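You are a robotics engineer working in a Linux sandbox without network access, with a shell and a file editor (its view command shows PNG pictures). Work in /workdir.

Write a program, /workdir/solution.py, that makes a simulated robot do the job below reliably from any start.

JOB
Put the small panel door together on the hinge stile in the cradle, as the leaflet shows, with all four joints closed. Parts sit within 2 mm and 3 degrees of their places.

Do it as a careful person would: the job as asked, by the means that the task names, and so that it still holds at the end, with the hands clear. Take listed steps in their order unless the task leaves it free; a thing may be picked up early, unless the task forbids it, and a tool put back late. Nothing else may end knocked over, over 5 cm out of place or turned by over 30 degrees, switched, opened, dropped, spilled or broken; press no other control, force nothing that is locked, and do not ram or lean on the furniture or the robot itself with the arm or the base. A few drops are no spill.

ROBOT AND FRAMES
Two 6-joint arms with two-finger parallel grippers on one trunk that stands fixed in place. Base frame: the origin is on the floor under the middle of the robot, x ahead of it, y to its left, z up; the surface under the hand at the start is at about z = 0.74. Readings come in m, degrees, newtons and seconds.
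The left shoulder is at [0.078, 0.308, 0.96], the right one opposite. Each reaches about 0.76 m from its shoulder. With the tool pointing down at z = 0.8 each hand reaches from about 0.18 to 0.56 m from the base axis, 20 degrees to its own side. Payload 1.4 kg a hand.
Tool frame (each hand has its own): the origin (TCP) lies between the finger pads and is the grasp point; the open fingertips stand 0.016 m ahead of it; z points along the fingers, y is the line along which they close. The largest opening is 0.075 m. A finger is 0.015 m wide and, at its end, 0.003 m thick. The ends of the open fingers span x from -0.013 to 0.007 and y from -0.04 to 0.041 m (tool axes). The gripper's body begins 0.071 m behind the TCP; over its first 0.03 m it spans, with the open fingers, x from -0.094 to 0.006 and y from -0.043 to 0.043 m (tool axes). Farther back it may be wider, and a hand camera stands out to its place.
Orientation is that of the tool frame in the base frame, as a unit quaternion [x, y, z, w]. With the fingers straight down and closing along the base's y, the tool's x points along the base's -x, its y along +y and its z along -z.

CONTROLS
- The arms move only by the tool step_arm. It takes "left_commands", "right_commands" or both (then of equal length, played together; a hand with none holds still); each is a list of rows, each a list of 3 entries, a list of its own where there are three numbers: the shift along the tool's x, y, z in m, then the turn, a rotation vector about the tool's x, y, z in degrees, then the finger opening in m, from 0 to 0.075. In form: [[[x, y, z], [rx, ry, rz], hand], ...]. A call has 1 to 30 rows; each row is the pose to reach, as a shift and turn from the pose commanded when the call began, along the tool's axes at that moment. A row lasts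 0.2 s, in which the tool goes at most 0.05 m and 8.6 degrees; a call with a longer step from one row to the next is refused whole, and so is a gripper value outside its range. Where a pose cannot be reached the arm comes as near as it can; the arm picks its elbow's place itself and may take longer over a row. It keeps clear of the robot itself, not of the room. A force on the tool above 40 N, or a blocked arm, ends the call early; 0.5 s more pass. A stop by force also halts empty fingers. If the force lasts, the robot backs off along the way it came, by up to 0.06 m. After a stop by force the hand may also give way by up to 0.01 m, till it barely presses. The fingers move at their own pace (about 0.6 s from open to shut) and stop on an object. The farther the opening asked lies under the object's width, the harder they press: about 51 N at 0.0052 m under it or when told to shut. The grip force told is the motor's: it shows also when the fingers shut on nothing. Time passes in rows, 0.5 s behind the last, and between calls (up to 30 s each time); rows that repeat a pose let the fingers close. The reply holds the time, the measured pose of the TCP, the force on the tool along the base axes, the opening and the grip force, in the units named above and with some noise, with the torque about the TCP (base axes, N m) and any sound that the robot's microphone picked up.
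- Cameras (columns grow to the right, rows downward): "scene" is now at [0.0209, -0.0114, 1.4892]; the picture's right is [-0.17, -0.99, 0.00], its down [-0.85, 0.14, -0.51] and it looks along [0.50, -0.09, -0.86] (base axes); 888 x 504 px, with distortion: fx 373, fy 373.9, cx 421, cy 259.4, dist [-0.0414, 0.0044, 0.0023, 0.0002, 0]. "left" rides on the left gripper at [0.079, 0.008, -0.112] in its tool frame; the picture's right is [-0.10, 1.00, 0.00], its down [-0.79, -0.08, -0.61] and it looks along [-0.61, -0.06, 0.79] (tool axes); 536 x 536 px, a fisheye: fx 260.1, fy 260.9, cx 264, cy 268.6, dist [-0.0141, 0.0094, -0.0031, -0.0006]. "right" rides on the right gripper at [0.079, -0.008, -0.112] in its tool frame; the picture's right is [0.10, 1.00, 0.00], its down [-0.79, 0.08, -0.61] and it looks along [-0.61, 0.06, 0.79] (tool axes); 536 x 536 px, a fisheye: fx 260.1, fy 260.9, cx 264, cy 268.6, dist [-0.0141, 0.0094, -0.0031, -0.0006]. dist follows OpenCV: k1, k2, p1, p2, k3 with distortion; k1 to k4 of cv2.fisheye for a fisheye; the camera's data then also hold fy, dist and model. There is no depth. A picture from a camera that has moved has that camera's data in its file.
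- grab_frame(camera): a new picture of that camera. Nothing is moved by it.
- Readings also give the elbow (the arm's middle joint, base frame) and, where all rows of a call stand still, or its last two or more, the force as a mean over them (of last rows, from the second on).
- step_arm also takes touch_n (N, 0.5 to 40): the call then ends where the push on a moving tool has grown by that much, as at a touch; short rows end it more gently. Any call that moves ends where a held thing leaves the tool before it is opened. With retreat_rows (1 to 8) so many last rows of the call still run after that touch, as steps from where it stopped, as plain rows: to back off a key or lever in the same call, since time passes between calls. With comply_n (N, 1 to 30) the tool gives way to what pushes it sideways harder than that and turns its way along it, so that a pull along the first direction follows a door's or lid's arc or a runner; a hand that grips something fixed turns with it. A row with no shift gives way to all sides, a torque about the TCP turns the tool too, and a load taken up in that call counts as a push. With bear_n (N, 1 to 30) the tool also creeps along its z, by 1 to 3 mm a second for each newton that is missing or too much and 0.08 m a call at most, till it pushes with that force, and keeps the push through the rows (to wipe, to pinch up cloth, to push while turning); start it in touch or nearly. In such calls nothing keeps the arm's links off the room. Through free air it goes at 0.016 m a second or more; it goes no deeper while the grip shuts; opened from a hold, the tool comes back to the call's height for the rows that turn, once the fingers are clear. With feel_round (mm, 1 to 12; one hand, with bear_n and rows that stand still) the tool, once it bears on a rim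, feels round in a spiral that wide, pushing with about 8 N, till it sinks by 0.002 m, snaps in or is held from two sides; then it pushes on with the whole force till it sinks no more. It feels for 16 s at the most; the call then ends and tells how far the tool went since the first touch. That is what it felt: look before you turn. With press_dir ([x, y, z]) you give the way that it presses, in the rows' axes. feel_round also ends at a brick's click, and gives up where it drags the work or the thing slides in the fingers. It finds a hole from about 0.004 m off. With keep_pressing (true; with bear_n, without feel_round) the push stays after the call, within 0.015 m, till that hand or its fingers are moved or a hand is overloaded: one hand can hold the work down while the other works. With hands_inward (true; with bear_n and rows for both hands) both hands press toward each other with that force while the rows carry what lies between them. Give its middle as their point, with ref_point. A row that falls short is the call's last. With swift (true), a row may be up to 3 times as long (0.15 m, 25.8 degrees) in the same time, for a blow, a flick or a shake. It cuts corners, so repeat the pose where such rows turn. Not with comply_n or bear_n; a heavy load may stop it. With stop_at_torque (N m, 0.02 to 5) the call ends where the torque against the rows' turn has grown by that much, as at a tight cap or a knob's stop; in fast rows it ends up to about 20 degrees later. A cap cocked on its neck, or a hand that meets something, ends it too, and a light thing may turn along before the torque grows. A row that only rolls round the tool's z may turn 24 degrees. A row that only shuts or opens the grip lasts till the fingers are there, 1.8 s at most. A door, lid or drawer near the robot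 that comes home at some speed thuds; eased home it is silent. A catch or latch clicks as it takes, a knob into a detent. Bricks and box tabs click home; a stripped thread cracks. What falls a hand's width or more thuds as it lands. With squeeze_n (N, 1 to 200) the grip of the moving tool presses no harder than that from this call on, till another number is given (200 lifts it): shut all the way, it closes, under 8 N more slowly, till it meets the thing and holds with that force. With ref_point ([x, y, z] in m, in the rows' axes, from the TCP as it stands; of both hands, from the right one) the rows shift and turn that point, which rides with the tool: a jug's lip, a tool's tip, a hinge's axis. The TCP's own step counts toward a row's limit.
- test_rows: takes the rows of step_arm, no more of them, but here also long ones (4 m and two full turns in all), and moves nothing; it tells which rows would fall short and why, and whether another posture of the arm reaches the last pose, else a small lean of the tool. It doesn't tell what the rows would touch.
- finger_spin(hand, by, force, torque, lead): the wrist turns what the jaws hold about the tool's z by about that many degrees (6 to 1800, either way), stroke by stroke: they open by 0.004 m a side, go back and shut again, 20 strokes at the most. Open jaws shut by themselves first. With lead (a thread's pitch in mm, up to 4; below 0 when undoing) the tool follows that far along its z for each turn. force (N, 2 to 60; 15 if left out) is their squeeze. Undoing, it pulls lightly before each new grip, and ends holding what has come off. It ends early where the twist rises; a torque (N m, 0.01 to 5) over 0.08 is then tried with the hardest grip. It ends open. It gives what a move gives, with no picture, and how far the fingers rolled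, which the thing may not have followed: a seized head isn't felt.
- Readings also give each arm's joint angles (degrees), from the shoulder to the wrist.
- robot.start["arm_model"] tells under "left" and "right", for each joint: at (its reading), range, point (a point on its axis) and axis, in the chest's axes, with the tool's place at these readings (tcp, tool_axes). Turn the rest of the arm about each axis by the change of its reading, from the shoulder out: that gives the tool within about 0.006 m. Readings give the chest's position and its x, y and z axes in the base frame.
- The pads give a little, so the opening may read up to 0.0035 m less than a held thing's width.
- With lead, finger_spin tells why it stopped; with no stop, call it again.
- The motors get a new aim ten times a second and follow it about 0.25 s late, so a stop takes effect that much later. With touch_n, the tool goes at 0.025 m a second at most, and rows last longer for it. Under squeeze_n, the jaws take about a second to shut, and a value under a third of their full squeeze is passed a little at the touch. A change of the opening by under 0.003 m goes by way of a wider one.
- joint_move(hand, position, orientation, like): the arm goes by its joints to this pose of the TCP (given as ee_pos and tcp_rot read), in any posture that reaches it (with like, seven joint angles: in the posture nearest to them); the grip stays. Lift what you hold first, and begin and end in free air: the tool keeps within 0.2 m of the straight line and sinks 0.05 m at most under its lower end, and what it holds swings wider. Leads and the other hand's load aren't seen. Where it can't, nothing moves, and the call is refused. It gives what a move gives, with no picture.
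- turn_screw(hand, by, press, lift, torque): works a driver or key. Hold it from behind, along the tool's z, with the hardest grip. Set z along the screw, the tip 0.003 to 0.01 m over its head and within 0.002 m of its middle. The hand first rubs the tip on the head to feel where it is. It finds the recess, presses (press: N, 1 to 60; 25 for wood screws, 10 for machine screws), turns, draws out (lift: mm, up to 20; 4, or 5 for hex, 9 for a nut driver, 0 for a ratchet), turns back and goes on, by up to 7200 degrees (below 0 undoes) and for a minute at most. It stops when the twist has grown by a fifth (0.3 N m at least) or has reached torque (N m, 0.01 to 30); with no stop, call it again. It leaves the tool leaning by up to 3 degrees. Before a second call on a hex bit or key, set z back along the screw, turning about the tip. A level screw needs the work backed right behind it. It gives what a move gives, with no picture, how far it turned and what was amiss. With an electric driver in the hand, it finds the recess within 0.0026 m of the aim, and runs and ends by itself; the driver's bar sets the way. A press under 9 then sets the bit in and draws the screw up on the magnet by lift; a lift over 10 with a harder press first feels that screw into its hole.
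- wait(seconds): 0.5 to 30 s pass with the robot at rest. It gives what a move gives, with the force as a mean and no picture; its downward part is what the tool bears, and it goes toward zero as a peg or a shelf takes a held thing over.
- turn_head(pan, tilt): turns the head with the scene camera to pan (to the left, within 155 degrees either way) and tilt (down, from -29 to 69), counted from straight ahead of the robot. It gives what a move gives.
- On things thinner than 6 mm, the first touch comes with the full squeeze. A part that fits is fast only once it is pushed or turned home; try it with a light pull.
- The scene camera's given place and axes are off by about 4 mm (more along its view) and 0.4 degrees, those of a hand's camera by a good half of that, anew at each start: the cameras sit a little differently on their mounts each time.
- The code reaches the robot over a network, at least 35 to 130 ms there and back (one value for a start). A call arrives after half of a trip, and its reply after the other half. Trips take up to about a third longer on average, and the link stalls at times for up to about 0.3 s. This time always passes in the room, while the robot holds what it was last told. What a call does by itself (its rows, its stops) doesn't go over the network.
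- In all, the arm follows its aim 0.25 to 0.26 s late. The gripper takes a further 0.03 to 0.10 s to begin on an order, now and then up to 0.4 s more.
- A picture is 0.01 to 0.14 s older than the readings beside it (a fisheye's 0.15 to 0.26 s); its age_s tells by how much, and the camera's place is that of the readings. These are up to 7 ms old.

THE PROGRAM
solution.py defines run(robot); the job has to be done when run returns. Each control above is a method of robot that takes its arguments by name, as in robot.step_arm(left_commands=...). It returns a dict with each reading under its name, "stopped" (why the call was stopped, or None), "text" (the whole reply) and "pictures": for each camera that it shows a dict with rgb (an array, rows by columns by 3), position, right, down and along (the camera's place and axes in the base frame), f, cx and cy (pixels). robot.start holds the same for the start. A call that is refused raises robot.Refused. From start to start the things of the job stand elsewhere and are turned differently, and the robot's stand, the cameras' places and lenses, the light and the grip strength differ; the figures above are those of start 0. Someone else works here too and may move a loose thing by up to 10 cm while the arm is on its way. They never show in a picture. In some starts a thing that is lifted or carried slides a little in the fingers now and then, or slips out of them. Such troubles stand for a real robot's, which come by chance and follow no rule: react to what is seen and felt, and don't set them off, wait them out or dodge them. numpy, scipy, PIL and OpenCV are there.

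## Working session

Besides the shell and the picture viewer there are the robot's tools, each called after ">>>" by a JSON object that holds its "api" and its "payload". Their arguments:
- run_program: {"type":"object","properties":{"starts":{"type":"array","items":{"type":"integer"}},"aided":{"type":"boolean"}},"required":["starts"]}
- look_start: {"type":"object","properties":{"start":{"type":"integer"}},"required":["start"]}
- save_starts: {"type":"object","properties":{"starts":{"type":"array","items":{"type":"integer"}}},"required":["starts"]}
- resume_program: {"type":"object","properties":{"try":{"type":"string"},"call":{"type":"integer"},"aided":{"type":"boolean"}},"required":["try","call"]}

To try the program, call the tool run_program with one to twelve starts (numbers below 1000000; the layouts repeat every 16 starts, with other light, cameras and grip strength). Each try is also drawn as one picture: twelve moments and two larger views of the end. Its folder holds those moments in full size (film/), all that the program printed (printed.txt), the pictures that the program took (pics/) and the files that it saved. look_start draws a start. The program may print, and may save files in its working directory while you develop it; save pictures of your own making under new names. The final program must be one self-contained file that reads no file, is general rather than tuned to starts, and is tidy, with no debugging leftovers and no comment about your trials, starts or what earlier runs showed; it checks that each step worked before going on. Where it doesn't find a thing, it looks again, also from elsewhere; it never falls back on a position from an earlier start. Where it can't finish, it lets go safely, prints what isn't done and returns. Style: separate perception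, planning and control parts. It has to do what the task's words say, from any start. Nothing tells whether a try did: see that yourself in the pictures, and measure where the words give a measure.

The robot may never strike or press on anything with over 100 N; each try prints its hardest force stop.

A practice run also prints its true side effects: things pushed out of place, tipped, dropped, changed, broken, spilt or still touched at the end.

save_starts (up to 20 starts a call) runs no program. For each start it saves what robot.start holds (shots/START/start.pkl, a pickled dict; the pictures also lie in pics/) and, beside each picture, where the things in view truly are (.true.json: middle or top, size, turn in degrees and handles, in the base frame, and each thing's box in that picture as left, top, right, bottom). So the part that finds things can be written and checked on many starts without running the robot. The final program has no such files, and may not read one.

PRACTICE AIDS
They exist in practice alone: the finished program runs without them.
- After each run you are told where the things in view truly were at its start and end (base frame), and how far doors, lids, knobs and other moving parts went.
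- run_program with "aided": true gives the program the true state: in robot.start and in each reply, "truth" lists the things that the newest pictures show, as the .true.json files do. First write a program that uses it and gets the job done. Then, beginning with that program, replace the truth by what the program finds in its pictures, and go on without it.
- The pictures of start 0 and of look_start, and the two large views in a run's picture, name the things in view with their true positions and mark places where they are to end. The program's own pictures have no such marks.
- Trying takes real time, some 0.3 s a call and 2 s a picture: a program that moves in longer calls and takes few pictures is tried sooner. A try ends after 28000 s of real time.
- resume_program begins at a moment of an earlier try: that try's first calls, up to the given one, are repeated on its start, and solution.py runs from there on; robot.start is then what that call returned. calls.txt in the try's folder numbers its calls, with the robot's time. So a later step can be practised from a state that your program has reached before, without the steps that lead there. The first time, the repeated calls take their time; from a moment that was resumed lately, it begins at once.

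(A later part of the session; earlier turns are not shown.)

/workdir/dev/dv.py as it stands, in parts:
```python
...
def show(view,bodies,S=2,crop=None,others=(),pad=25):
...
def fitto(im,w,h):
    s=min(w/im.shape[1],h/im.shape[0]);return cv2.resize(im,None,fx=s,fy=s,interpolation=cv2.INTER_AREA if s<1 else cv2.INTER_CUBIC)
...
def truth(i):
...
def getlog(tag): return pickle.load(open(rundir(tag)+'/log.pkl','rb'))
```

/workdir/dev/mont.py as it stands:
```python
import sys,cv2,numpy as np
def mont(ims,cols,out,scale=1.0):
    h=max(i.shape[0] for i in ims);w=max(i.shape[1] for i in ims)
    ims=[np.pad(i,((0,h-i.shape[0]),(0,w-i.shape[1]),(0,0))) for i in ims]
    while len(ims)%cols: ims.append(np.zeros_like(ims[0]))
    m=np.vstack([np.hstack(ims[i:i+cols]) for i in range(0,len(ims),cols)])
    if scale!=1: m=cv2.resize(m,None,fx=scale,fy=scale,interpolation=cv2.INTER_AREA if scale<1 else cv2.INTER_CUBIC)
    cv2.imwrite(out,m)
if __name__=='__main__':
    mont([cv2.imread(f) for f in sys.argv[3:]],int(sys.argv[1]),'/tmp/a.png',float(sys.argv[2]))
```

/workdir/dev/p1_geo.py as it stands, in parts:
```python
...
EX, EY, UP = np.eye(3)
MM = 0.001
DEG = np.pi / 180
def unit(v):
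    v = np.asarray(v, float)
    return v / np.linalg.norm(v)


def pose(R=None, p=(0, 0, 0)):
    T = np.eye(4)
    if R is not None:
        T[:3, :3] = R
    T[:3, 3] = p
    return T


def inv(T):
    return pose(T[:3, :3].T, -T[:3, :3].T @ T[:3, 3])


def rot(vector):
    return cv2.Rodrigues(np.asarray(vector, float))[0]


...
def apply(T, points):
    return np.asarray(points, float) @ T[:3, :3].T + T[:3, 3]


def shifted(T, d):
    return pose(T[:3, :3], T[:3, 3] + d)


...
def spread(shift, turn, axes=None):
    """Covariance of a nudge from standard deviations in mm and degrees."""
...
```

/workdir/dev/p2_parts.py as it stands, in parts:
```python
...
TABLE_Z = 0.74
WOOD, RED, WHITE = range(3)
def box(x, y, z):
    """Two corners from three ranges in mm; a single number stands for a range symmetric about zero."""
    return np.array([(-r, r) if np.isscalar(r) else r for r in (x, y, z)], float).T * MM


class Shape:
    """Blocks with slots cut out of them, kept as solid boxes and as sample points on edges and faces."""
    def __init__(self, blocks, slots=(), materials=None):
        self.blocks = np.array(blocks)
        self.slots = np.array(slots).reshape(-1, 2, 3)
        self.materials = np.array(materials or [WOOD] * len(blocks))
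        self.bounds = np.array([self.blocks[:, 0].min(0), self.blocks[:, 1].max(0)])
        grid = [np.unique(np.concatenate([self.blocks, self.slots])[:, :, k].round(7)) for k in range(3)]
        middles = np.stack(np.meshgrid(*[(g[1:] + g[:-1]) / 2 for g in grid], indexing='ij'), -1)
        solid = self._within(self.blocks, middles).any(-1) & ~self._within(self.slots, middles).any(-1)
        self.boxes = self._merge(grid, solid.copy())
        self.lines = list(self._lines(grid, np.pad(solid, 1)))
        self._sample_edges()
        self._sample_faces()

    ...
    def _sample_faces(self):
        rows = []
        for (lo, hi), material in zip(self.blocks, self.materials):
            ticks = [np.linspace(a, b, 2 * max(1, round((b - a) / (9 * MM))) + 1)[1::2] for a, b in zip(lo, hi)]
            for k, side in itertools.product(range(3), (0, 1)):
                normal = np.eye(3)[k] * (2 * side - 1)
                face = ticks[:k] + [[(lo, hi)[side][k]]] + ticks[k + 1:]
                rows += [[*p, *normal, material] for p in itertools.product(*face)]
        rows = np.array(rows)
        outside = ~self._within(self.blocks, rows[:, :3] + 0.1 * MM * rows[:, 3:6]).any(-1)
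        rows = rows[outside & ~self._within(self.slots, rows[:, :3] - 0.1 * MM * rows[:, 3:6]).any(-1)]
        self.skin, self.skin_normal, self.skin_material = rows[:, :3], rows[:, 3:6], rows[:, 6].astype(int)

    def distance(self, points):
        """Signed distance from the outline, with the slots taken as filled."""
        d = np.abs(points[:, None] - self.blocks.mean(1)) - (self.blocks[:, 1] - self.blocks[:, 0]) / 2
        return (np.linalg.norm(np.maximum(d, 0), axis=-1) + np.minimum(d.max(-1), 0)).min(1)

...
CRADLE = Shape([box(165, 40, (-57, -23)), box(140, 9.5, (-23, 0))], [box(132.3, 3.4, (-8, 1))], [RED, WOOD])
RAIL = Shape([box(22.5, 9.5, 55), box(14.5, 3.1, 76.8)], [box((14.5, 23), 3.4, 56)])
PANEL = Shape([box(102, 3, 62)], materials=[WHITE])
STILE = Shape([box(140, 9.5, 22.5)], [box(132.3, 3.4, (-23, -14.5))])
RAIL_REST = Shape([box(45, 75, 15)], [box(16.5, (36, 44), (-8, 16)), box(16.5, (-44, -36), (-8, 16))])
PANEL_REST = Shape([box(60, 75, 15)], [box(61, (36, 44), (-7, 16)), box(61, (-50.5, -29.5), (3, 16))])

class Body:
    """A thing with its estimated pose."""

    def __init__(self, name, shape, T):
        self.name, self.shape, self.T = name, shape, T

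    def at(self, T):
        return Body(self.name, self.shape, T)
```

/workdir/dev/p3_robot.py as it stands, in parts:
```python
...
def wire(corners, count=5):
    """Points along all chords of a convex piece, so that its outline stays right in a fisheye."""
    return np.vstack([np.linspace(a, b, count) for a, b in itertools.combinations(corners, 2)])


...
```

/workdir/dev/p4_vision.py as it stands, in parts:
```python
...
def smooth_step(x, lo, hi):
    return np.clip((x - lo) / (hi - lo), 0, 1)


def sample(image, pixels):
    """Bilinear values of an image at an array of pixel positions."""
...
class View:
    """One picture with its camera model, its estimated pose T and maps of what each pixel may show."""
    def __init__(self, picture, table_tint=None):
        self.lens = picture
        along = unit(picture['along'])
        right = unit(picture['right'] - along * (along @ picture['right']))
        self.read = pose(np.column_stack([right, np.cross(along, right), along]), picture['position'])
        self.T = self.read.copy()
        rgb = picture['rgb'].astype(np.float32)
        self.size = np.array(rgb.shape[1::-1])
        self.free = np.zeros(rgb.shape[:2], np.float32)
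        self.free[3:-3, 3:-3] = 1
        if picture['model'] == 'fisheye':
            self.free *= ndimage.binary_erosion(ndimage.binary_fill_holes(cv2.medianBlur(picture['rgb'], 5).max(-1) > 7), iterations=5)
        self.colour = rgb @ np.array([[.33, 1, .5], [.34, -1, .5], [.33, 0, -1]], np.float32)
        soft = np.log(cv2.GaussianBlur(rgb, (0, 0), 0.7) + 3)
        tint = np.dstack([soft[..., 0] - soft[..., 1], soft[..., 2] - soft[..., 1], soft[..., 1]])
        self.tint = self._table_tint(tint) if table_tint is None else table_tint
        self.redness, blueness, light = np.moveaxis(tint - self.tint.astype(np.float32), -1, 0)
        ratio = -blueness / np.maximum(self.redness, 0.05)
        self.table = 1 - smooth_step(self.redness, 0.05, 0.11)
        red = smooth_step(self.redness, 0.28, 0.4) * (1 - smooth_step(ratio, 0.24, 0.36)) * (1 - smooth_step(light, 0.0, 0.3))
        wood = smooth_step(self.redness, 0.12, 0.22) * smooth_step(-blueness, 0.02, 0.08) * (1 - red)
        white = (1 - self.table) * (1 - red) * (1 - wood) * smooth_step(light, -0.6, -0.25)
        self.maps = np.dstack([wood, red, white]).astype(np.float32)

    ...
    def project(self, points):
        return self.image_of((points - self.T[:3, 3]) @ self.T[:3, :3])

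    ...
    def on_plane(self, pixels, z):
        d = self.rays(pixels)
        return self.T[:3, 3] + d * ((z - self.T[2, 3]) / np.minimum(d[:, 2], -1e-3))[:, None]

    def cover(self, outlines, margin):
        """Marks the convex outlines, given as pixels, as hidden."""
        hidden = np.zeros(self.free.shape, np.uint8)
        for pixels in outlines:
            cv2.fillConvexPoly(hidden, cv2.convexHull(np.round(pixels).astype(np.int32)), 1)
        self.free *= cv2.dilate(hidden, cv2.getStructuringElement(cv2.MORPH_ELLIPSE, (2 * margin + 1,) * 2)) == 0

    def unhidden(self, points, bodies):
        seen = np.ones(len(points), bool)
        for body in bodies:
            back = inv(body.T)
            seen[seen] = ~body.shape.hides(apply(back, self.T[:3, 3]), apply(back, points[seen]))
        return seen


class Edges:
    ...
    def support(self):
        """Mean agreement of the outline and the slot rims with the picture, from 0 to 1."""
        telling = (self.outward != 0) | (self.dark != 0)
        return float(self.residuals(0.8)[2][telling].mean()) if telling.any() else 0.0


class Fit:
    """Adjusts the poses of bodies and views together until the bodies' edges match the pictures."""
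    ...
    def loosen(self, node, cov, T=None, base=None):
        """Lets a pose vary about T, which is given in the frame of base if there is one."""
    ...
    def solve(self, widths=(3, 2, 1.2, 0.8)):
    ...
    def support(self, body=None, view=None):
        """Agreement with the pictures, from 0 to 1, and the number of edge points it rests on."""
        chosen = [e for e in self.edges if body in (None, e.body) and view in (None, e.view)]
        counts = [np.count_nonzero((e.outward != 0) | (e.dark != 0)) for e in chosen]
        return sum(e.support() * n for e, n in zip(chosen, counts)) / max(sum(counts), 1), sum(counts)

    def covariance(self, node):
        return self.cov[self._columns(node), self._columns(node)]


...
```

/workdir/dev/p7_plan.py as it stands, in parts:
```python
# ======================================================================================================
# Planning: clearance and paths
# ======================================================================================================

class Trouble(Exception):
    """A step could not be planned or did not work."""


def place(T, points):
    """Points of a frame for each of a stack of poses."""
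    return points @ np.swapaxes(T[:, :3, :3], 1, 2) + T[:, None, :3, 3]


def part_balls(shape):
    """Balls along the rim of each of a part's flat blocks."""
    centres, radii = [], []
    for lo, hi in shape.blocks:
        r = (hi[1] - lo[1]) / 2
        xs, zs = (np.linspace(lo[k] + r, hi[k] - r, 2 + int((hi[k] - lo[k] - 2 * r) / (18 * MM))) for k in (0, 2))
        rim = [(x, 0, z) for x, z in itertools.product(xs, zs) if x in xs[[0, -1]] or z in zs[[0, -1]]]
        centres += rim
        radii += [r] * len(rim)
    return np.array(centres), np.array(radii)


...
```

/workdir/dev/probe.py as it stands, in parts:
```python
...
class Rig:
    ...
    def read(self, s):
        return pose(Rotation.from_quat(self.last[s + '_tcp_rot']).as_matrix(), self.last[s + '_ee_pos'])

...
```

```bash
cd /workdir/dev; python - <<'E'
import re
s=open('p2_parts.py').read()
s=s.replace('''        self.skin, self.skin_normal, self.skin_material = rows[:, :3], rows[:, 3:6], rows[:, 6].astype(int)
''','''        rows = np.random.default_rng(0).permutation(rows)[:300]
        self.skin, self.skin_normal, self.skin_material = rows[:, :3], rows[:, 3:6], rows[:, 6].astype(int)
''')
s=s.replace('''        self.bounds = np.array([self.blocks[:, 0].min(0), self.blocks[:, 1].max(0)])
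''','''        self.bounds = np.array([self.blocks[:, 0].min(0), self.blocks[:, 1].max(0)])
        self.corners = np.array([list(itertools.product(*block.T)) for block in self.blocks])
''')
s=s.replace('''

class Body:''','''FULL_REST = Shape([box(60, 75, 15), box(102, (37, 43), (-7, 117)), box(140, (-49.5, -30.5), (3, 48))], materials=[WOOD, WHITE, WOOD])
LEAFLET = Shape([box(213, 1, (-50, 255))], materials=[WHITE])


def stance(shape, roll=0, pitch=0, lift=0):
    """The pose of a shape on the bench, turned about its own z by roll and then about the base's x by pitch."""
    R = rot(EX * pitch * DEG) @ rot(UP * roll * DEG)
    return pose(R, UP * (TABLE_Z + lift * MM - (shape.corners @ R[2]).min()))


LEANS = (58, 68, 78)
STANCES = {CRADLE: [stance(CRADLE)], RAIL_REST: [stance(RAIL_REST)], PANEL_REST: [stance(PANEL_REST)],
           FULL_REST: [stance(FULL_REST)], LEAFLET: [stance(LEAFLET, pitch=-31)],
           RAIL: [stance(RAIL, 0, 90), stance(RAIL, 90, 90), stance(RAIL), stance(RAIL, 0, 90, 19), stance(RAIL, 0, 90, 32),
                  stance(RAIL, 90, 72)] + [stance(RAIL, 0, pitch) for pitch in LEANS],
           PANEL: [stance(PANEL, lift=8), stance(PANEL, 0, 90)] + [stance(PANEL, 0, pitch) for pitch in LEANS],
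           STILE: [stance(STILE, lift=18), stance(STILE), stance(STILE, 0, 90), stance(STILE, 0, 90, 20)]}


class Body:''')
open('p2_parts.py','w').write(s)
s=open('p4_vision.py').read()
s=s.replace('''        white = (1 - self.table)''','''        glare = smooth_step(rgb[..., 0], 246, 253) * smooth_step(rgb[..., 1] - rgb[..., 2], 10, 25)
        wood, self.table = np.maximum(wood, glare), self.table * (1 - glare)
        white = (1 - self.table)''')
s=s.replace("        self.maps = np.dstack","        self.light = light\n        self.maps = np.dstack")
s=s.replace('''        hidden = np.zeros(self.free.shape, np.uint8)
        for pixels in outlines:
            cv2.fillConvexPoly(hidden, cv2.convexHull(np.round(pixels).astype(np.int32)), 1)
        self.free *= cv2.dilate(hidden, cv2.getStructuringElement(cv2.MORPH_ELLIPSE, (2 * margin + 1,) * 2)) == 0
''','''        self.free *= 1 - self.paint(outlines, margin)
''')
s=s.replace('''    def cover(self, outlines, margin):''','''    def paint(self, outlines, margin=0):
        """A mask of the convex outlines, which are given as pixels."""
        mask = np.zeros(self.free.shape, np.uint8)
        for pixels in outlines:
            cv2.fillConvexPoly(mask, cv2.convexHull(np.round(pixels * 16).astype(np.int32)), 1, shift=4)
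        return cv2.dilate(mask, cv2.getStructuringElement(cv2.MORPH_ELLIPSE, (2 * margin + 1,) * 2))

    def cover(self, outlines, margin):''')
open('p4_vision.py','w').write(s)
s=open('p7_plan.py').read()
blk=s[s.index('def place(T'):s.index('def part_balls')]
s=s.replace(blk,'');
tr=s[s.index('class Trouble'):s.index('def part_balls')];s=s.replace(tr,'')
open('p7_plan.py','w').write(s)
s=open('p1_geo.py').read()
s=s.replace('def shifted(T',blk+'def shifted(T')
s=s.replace('''# ======================================================================================================
# Geometry''','\n'+tr+'''# ======================================================================================================
# Geometry''')
open('p1_geo.py','w').write(s)
E
cat > p6_survey.py <<'E'
# ======================================================================================================
# Perception: finding things on the bench
# ======================================================================================================

def find_bench(view):
    """Corners of the green bench top."""
    green = ndimage.binary_opening((view.table * view.free > 0.5) & (view.light > -1.1), iterations=3)
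    labels, count = ndimage.label(green)
    if not count:
        raise Trouble('the bench is not in view')
    pixels = np.argwhere(labels == 1 + np.bincount(labels.ravel())[1:].argmax())[::3, ::-1]
    points = view.on_plane(pixels, TABLE_Z)
    points = points[np.hypot(points[:, 0], points[:, 1]) < 1.3]
    return points[cv2.convexHull(points[:, :2].astype(np.float32), returnPoints=False)[:, 0]]


def inside_bench(bench, points):
    """How far inside the bench's rim each of the points lies."""
    sides = (np.roll(bench, -1, 0) - bench)[:, :2]
    inward = sides[:, ::-1] * [-1, 1] / np.linalg.norm(sides, axis=1, keepdims=True)
    return (points[..., :2] @ inward.T - (bench[:, :2] * inward).sum(1)).min(-1)


class Clues:
    """For each pixel and material of a view, how much it speaks for or against a thing not yet known."""

    def __init__(self, view, known, bench):
        self.view = view
        claimed = np.zeros(view.maps.shape, np.float32)
        for body in known:
            outlines = [view.project(apply(body.T, wire(corners))) for corners in body.shape.corners]
            for material, pixels in zip(body.shape.materials, outlines):
                claimed[..., material] = np.maximum(claimed[..., material], view.paint([pixels], 1))
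            if body.shape is LEAFLET:
                claimed[..., WOOD] = np.maximum(claimed[..., WOOD], 0.6 * view.paint(outlines))
        grid = np.stack(np.meshgrid(*[np.arange(1, n, 3) for n in view.size]), -1)
        over_bench = inside_bench(bench, view.on_plane(grid, TABLE_Z)).reshape(grid.shape[:2]) > 0.003
        over_bench = cv2.resize(over_bench.astype(np.float32), tuple(view.size), interpolation=cv2.INTER_NEAREST)
        against = (1 - view.maps) * ((0.4 + 1.1 * view.table) * (1 - claimed.max(-1)))[..., None]
        self.gain = ((view.maps * (1 - claimed) * over_bench[..., None] - against) * view.free[..., None]).astype(np.float32)

    def rate(self, shape, poses):
        """Share of the shape's skin that would account for unexplained pixels, for each of a stack of poses."""
        points = place(poses, shape.skin)
        sight = self.view.T[:3, 3] - points
        facing = (sight * (shape.skin_normal @ np.swapaxes(poses[:, :3, :3], 1, 2))).sum(-1) / np.linalg.norm(sight, axis=-1)
        gain = np.take_along_axis(sample(self.gain, self.view.project(points)), shape.skin_material[None, :, None], 2)[..., 0]
        return 3 * (gain * np.maximum(facing, 0)).mean(1)


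def overlap(shape, poses, bodies):
    """How deep the shape would stick in the bench or the bodies, for each of a stack of poses."""
    points = place(poses, np.vstack([shape.skin[:120], *shape.corners]))
    depth = (TABLE_Z - points[..., 2]).max(1)
    for body in bodies:
        inside = -body.shape.distance(apply(inv(body.T), points.reshape(-1, 3))).reshape(len(poses), -1)
        depth = np.maximum(depth, inside.max(1))
    return np.maximum(depth, 0)


def spun(poses, yaw, shift):
    """Each of a stack of poses turned about the vertical through its origin, and shifted."""
    moved = poses.copy()
    moved[:, :3, :3] = Rotation.from_rotvec(np.outer(yaw, UP)).as_matrix() @ poses[:, :3, :3]
    moved[:, :3, 3] += shift
    return moved


def rough_poses(clues, shape, known, near=None, keep=8):
    """Resting poses at which a shape would account for most of what the views leave unexplained."""
    random, first, count = np.random.default_rng(0), clues[0], 1500 * (2 + len(STANCES[shape]))
    seeds = np.argwhere(first.gain[..., np.unique(shape.materials)].max(-1) > 0.3)[:, ::-1]
    if near is not None and len(seeds):
        seeds = seeds[np.linalg.norm(first.view.on_plane(seeds, near[0][2]) - near[0], axis=1) < near[1]]
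    if not len(seeds):
        return []
    kinds = random.integers(len(STANCES[shape]), size=count)
    poses = np.array(STANCES[shape])[kinds]
    spots = first.view.on_plane(random.choice(seeds, count), poses[:, 2, 3])
    poses = spun(poses, random.uniform(0, 2 * np.pi, count), spots * [1, 1, 0])

    def rate(stack):
        return np.concatenate([np.mean([c.rate(shape, stack[i:i + 1000]) for c in clues], 0) for i in range(0, len(stack), 1000)])

    def distinct(poses, scores, kinds, limit):
        chosen, ends = [], place(poses, np.diag(shape.bounds[1]))
        for i in np.argsort(-scores)[:600]:
            middle, axes = poses[chosen, :3, 3] - poses[i, :3, 3], ends[chosen] - ends[i]
            if not ((kinds[chosen] == kinds[i]) & (np.linalg.norm(middle, axis=1) < 0.012) & (np.linalg.norm(axes, axis=2).max(1, initial=0) < 0.03)).any():
                chosen.append(i)
        return chosen[:limit]

    chosen = distinct(poses, rate(poses), kinds, 60)
    poses, kinds = poses[chosen], kinds[chosen]
    for scale in (1, 1, 0.5, 0.5, 0.25, 0.12):
        steps = random.normal(size=(len(poses), 16, 3)) * scale * (np.arange(16) > 0)[:, None]
        trials = spun(np.repeat(poses, 16, 0), 8 * DEG * steps[..., 2].ravel(), (steps * [0.008, 0.008, 0]).reshape(-1, 3))
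        scores = rate(trials).reshape(-1, 16)
        poses, scores = trials.reshape(-1, 16, 4, 4)[np.arange(len(poses)), scores.argmax(1)], scores.max(1)
    scores -= 15 * np.maximum(overlap(shape, poses, known) - 3 * MM, 0)
    return list(poses[distinct(poses, scores, kinds, keep)])


def looseness(T, shape):
    """How far a pose may differ from a stance: little in height and tilt if it lies squarely on the bench."""
    lowest = (shape.corners @ T[2, :3]).min() + T[2, 3] - TABLE_Z
    square = np.abs(T[2, :3]).max() > 0.999 and lowest < 1 * MM
    return spread([5, 5, 0.7], [0.7, 0.7, 4]) if square else spread([8, 8, 6], [8, 8, 5])


def find(name, shape, views, known, bench, near=None):
    """The body of that shape which best accounts for what the known ones leave unexplained, or None."""
    clues, best = [Clues(view, known, bench) for view in views], (0.55, None)
    for T in rough_poses(clues, shape, known, near):
        body = Body(name, shape, T)
        fit = Fit(views, [body], known).loosen(body, looseness(T, shape)).solve()
        share = np.mean([c.rate(shape, body.T[None])[0] for c in clues])
        score = share + fit.support()[0] - 15 * max(overlap(shape, body.T[None], known)[0] - 3 * MM, 0)
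        body.dbg = (share, *fit.support(), score)
        if score > best[0]:
            best = score, body
    return best[1]


E
cat > t.py <<'E'
from dv import *
def raily(T):
    R=T[:3,:3];return f"{T[:3,3].round(3).tolist()} ax {np.arctan2(R[1,2],R[0,2])/DEG%180:.0f} up {np.abs(R[2]).round(2)}"
ims=[]
for i in map(int,sys.argv[1:]):
    t=time.time();v=View(getlog(f'start{i}')[-1][2]['pictures']['scene']);bench=find_bench(v);K=[]
    B,rails=truth(i%16);out=''
    for n,s in (('cradle',CRADLE),('leaflet',LEAFLET),('panel rest',FULL_REST),('rail rest',RAIL_REST),('r1',RAIL),('r2',RAIL)):
        b=find(n,s,[v],K,bench)
        if b is None: out+=f' NO {n}';continue
        K.append(b)
        if n in B: out+=f" {n[:3]} {(b.T[:3,3]-B[n].T[:3,3])*1e3} {b.dbg[3]:.2f}"
        if s is RAIL:
            tr=min(rails,key=lambda r:np.linalg.norm(r['centre']-b.T[:3,3]));out+=f"\n   {((b.T[:3,3]-tr['centre'])*1e3).round()} tilt {np.arccos(abs(b.T[2,2]))/DEG:.0f}/{tr['tilt']} {np.array(b.dbg)}"
    print(i%16,f'{time.time()-t:.0f}s',out)
    c=v.project(np.array([[.8,.55,.74],[.28,.55,.74],[.28,-.55,.74],[.8,-.55,.74]]));ims.append(fitto(show(v,K,2,(*np.clip(c.min(0),0,None),*c.max(0))),660,330))
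mont(ims,3,'/tmp/a.png')
E
python t.py 16 17 19 22 24 26 28 30 21
```

```text
0 15s  cra [ 0.18  4.11 -0.44] 1.47 pan [-1.38  5.52 -0.42] 1.15 rai [ 2.24  3.91 -0.18] 1.92
   [3. 4. 0.] tilt 90/90 [ 0.99  0.81 65.    1.8 ]
   [2. 4. 0.] tilt 90/90 [ 0.94  0.72 39.    1.66]
1 15s  cra [-3.64 -2.43 -0.31] 1.34 pan [-3.05 -4.35 -0.07] 1.06 rai [-4.67 -3.13 -0.02] 1.80
   [-4. -4.  1.] tilt 90/90 [ 0.95  0.74 65.    1.69]
   [ 3. -4. -8.] tilt 65/64 [ 0.61  0.41 36.    0.97]
3 15s  cra [ 2.64 10.47  0.03] 1.40 pan [ 0.34 10.75 -0.26] 1.22 rai [ 4.86 11.38  0.05] 1.73
   [-0.  9. 10.] tilt 87/90 [ 0.95  0.76 54.    1.7 ]
   [ 70.  24. -67.] tilt 90/0 [ 0.56  0.42 27.    0.99]
6 14s  cra [ 7.65 -0.33  0.42] 1.45 pan [ 6.82 -3.35  0.45] 1.23 rai [8.71 3.44 0.13] 1.79
   [7. 1. 1.] tilt 71/70 [ 0.91  0.54 39.    1.45] NO r2
8 14s  cra [-1.36  3.94 -0.54] 1.44 pan [ 1.18  3.95 -0.83] 1.40
   [ 12.   6. -18.] tilt 90/90 [ 0.93  0.6  39.    1.53]
   [-3.  3.  0.] tilt 90/90 [ 0.51  0.53 35.    1.01]
10 15s  cra [ 1.07  2.78 -0.39] 1.43 pan [-1.88  4.24 -0.61] 1.16 rai [ 4.06  2.51 -0.08] 1.82
   [2. 4. 0.] tilt 90/90 [ 0.98  0.63 45.    1.61]
   [-0.  3.  6.] tilt 87/90 [ 0.82  0.65 38.    1.46]
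12 14s  cra [-4.94 -2.49 -0.4 ] 1.43 pan [-4.04 -2.79 -0.21] 1.29 rai [-5.31 -2.84 -0.2 ] 1.83
   [-5. -2.  0.] tilt 90/90 [ 1.    0.72 71.    1.72]
   [-13.  -1.  10.] tilt 66/67 [ 0.54  0.56 35.    1.1 ]
14 13s  cra [ 5.81 -2.57 -0.43] 1.33 pan [ 9.42 -2.73 -0.28] 1.24 rai [ 2.97 -5.31 -0.23] 1.75
   [ 2. -6.  7.] tilt 84/90 [ 1.    0.62 40.    1.62]
   [ 2. -5.  5.] tilt 89/90 [ 0.75  0.56 59.    1.31]
5 14s  cra [ 2.21  0.22 -0.06] 1.39 NO leaflet pan [-0.13  0.12 -0.13] 1.17 rai [ 4.71  1.48 -0.06] 1.79
   [3. 1. 0.] tilt 90/90 [ 1.01  0.76 73.    1.77]
   [4. 1. 0.] tilt 90/90 [ 0.97  0.62 41.    1.59]
```

View /tmp/a.png

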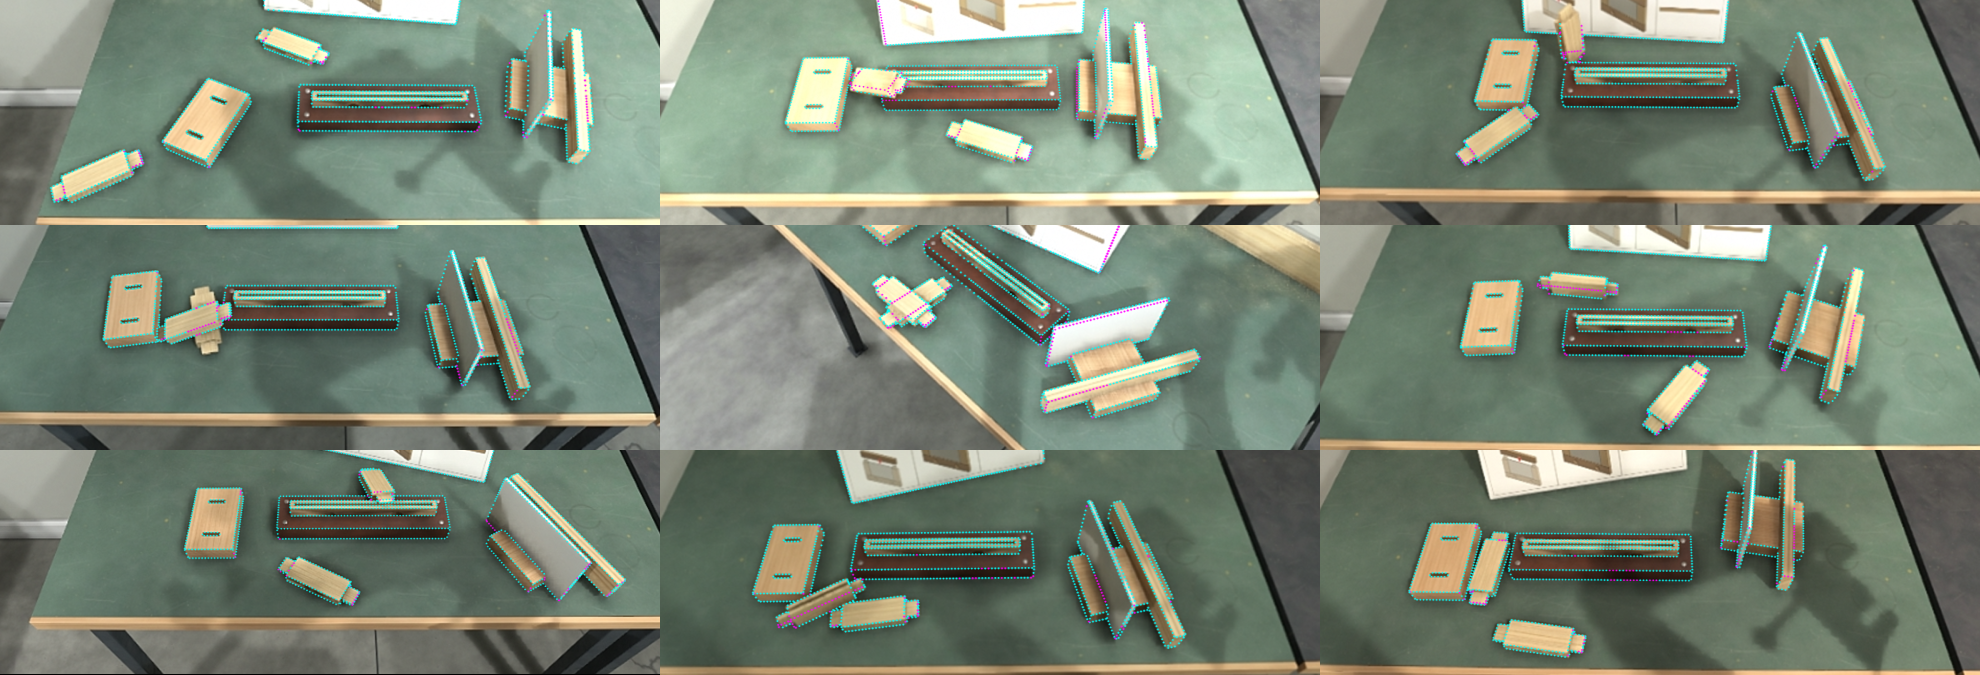

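```bash
cd /workdir/dev; python - <<'E'
s=open('p2_parts.py').read()
s=s.replace('''materials=[WHITE])


def stance''','''materials=[WHITE])
LEAFLET_STAND = Shape([box(213, (-1, 70), (-50, 255))], materials=[WHITE])


def stance''')
s=s.replace('''    """A thing with its estimated pose."""

    def __init__(self, name, shape, T):
        self.name, self.shape, self.T = name, shape, T

    def at(self, T):
        return Body(self.name, self.shape, T)
''','''    """A thing with its estimated pose and the covariance of that."""

    def __init__(self, name, shape, T, cov=None):
        self.name, self.shape, self.T = name, shape, T
        self.cov = spread(3, 2) if cov is None else cov

    def at(self, T):
        return Body(self.name, self.shape, T, self.cov)

    @property
    def corners(self):
        return apply(self.T, self.shape.corners.reshape(-1, 3))
''')
open('p2_parts.py','w').write(s)
s=open('p6_survey.py').read()
s=s.replace("body.shape is LEAFLET:","body.shape is LEAFLET_STAND:")
s=s.replace('''    poses = spun(poses, random.uniform(0, 2 * np.pi, count), spots * [1, 1, 0])
''','''    poses = spun(poses, random.uniform(0, 2 * np.pi, count), spots * [1, 1, 0])
    aside = np.einsum('kij,kj->ki', poses[:, :3, :3], random.choice(shape.skin, count)) * [0.8, 0.8, 0]
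    poses[::3, :3, 3] += aside[::3]
''')
s=s[:s.index('def looseness')]+'''def lies_square(T, shape):
    return np.abs(T[2, :3]).max() > 0.998 and abs((shape.corners @ T[2, :3]).min() + T[2, 3] - TABLE_Z) < 2 * MM


def find(name, shape, views, known, bench, near=None, least=0.6):
    """The body of that shape which best accounts for what the known ones leave unexplained, or None."""
    clues, best = [Clues(view, known, bench) for view in views], (least, None)
    for T in rough_poses(clues, shape, known, near):
        body, square = Body(name, shape, T), lies_square(T, shape) or shape is LEAFLET
        fit = Fit(views, [body], known).loosen(body, spread([5, 5, 0.5], [0.5, 0.5, 4]) if square else spread([8, 8, 6], [8, 8, 5])).solve()
        body.cov = fit.covariance(body) + (spread([2, 2, 0.3], [0.3, 0.3, 0.5]) if square else spread(3, 3))
        share = np.mean([c.rate(shape, body.T[None])[0] for c in clues])
        score = share + fit.support()[0] + 0.08 * square - 15 * max(overlap(shape, body.T[None], known)[0] - 3 * MM, 0)
        body.dbg = (share, *fit.support(), score)  #D
        if score > best[0]:
            best = score, body
    return best[1]


def groove_marks(view, rail, bodies):
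    """For the rail's +x and -x face: how striped it looks, and how much that counts."""
    marks, across = [], np.linspace(-7.5, 7.5, 13) * MM
    for s in (1, -1):
        points = apply(rail.T, [[(s * 22.6 * MM, y, z) for y in across] for z in np.linspace(-46, 46, 16) * MM])
        pixels = view.project(points)
        seen = (view.unhidden(points.reshape(-1, 3), bodies).reshape(points.shape[:2]) & (sample(view.free, pixels) > 0.99)).all(1)
        along = unit(pixels[-1, 6] - pixels[0, 6])
        span = np.abs((pixels[:, -1] - pixels[:, 0]) @ (along[::-1] * [1, -1]))
        seen &= span > 3
        if seen.sum() < 4:
            marks.append((0.0, 0.0))
            continue
        profile = np.median(np.log(sample(view.colour, pixels[seen])[..., 0] + 5), 0)
        lips = np.interp(np.arange(13), [1.5, 10.5], [profile[1:3].mean(), profile[10:12].mean()])
        marks.append(((lips - profile)[4:9].max(), seen.mean() * min(span[seen].mean() / 10, 1) ** 2))
    return np.array(marks)


'''
open('p6_survey.py','w').write(s)
E
cat > t.py <<'E'
from dv import *
ims=[]
for i in map(int,sys.argv[1:]):
    t=time.time();v=View(getlog(f'start{i}')[-1][2]['pictures']['scene']);bench=find_bench(v);K=[]
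    B,rails=truth(i%16);out=''
    for n,s in (('cradle',CRADLE),('leaflet',LEAFLET),('panel rest',FULL_REST),('rail rest',RAIL_REST),('r1',RAIL),('r2',RAIL)):
        b=find(n,s,[v],K,bench,least=.3)
        if b is None: out+=f' NO {n}';continue
        if s is LEAFLET: b.shape=LEAFLET_STAND;out+=f' leaf {b.dbg[3]:.2f}'
        K.append(b)
        if n=='cradle': off=b.T[:3,3]-B[n].T[:3,3]
        if s is RAIL:
            tr=min(rails,key=lambda r:np.linalg.norm(r['centre']-b.T[:3,3]));out+=f" | {((b.T[:3,3]-off-tr['centre'])*1e3).round()} {np.arccos(abs(b.T[2,2]))/DEG:.0f}/{tr['tilt']} {b.dbg[3]:.2f} g{np.cos(tr['yaw']*DEG)*b.T[0,0]+np.sin(tr['yaw']*DEG)*b.T[1,0]:+.0f} {groove_marks(v,b,K).ravel()}"
    b=find('x',RAIL,[v],K,bench,least=.1)
    print(i%16,out,'extra',b and round(b.dbg[3],2))
E
python t.py 16 17 18 19 20 21 22 23 > /tmp/o1 & python t.py 24 25 26 27 28 29 30 31 >/tmp/o2; wait; cat /tmp/o1 /tmp/o2
```

```text
0  leaf 1.26 | [ 3. -0.  1.] 90/90 1.88 g+1 [0.   0.   0.04 0.14] | [ 2. -0.  1.] 90/90 1.74 g-1 [0.   0.   0.2  0.11] extra None
1  leaf 1.20 | [-0. -1.  1.] 90/90 1.77 g+1 [0.   0.   0.07 0.12] | [ 19.  17. -21.] 81/64 1.02 g+1 [ 0.    0.   -0.03  0.15] extra 0.28
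2  leaf 1.31 | [-1.  0.  0.] 90/90 1.83 g+1 [0. 0. 0. 0.] | [-0. -0.  0.] 90/90 1.78 g-1 [0. 0. 0. 0.] extra 0.3
3  leaf 1.44 | [2. 2. 0.] 90/90 1.79 g+1 [0.   0.   0.04 0.14] | [ 1.  0. -0.] 0/0 1.12 g-1 [0.   0.   0.18 0.14] extra None
4  leaf 1.17 | [-2. -1.  1.] 90/90 1.67 g-1 [0.   0.   0.17 0.14] | [-0. -1.  1.] 90/90 1.53 g-1 [0. 0. 0. 0.] extra 0.32
5  leaf 0.87 | [0. 1. 0.] 90/90 1.85 g-1 [0. 0. 0. 0.] | [2. 1. 0.] 90/90 1.67 g+1 [0. 0. 0. 0.] extra 0.32
6  leaf 1.38 | [1. 3. 0.] 90/90 1.48 g-1 [0. 0. 0. 0.] | [-1.  2.  1.] 71/70 1.06 g+1 [0.   0.   0.03 0.17] extra None
7  leaf 1.42 | [-2.  1.  0.] 90/90 1.82 g+1 [0. 0. 0. 0.] | [0. 3. 0.] 90/90 1.84 g-1 [0.   0.   0.18 0.16] extra 0.34
8  leaf 1.47 | [ 13.   2. -18.] 90/90 1.60 g+1 [0. 0. 0. 0.] | [-1. -1.  1.] 90/90 1.09 g-1 [0.   0.   0.09 0.05] extra 0.26
9  leaf 1.38 | [1. 1. 0.] 90/90 1.83 g+1 [0.   0.   0.05 0.14] | [4. 3. 0.] 90/90 1.84 g-1 [0.   0.   0.46 0.21] extra 0.23
10  leaf 1.29 | [1. 1. 1.] 90/90 1.68 g-1 [0. 0. 0. 0.] | [-1.  1.  6.] 87/90 1.46 g+0 [0.   0.   0.03 0.25] extra None
11  leaf 1.33 | [ 3. -0.  1.] 90/90 1.74 g-1 [0.   0.   0.11 0.11] | [2. 0. 1.] 90/90 1.64 g-1 [0. 0. 0. 0.] extra 0.49
12  leaf 1.48 | [-0.  0.  1.] 90/90 1.80 g-1 [0.   0.   0.2  0.11] | [-8.  2. 10.] 66/67 1.10 g-1 [0.   0.   0.08 0.12] extra None
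13  leaf 0.59 | [1. 1. 1.] 90/90 1.79 g+1 [0.   0.   0.05 0.15] | [ 86. -63.   1.] 90/90 0.38 g+1 [0. 0. 0. 0.] extra None
14  leaf 1.41 | [-1. -1.  1.] 90/90 1.74 g+1 [0.   0.   0.05 0.1 ] | [-4. -3.  6.] 90/90 1.31 g+1 [0.   0.   0.   0.35] extra 0.43
15  leaf 1.19 | [1. 1. 1.] 90/90 1.82 g+1 [0.   0.   0.04 0.1 ] | [-1. -1.  1.] 90/90 1.72 g+1 [0.   0.   0.05 0.14] extra 0.47
```

```bash
cd /workdir/dev; cat > t2.py <<'E'
from dv import *
ims=[]
for i in (29,21,27):
    v=View(getlog(f'start{i}')[-1][2]['pictures']['scene']);bench=find_bench(v)
    im=v.lens['rgb'][...,::-1].copy();cv2.polylines(im,[v.project(bench).astype(np.int32)],True,(255,0,255));print(v.tint)
    ims+=[im[100:400,150:750],np.dstack([v.table*255]*3).astype(np.uint8)[100:400,150:750],np.dstack([np.clip(v.redness*1000+60,0,255)]*3).astype(np.uint8)[100:400,150:750]]
mont(ims,3,'/tmp/a.png',.8)
E
python t2.py
```

```text
[-0.09 -0.16  4.66]
[-0.12 -0.17  4.69]
[-0.09 -0.23  4.65]
```

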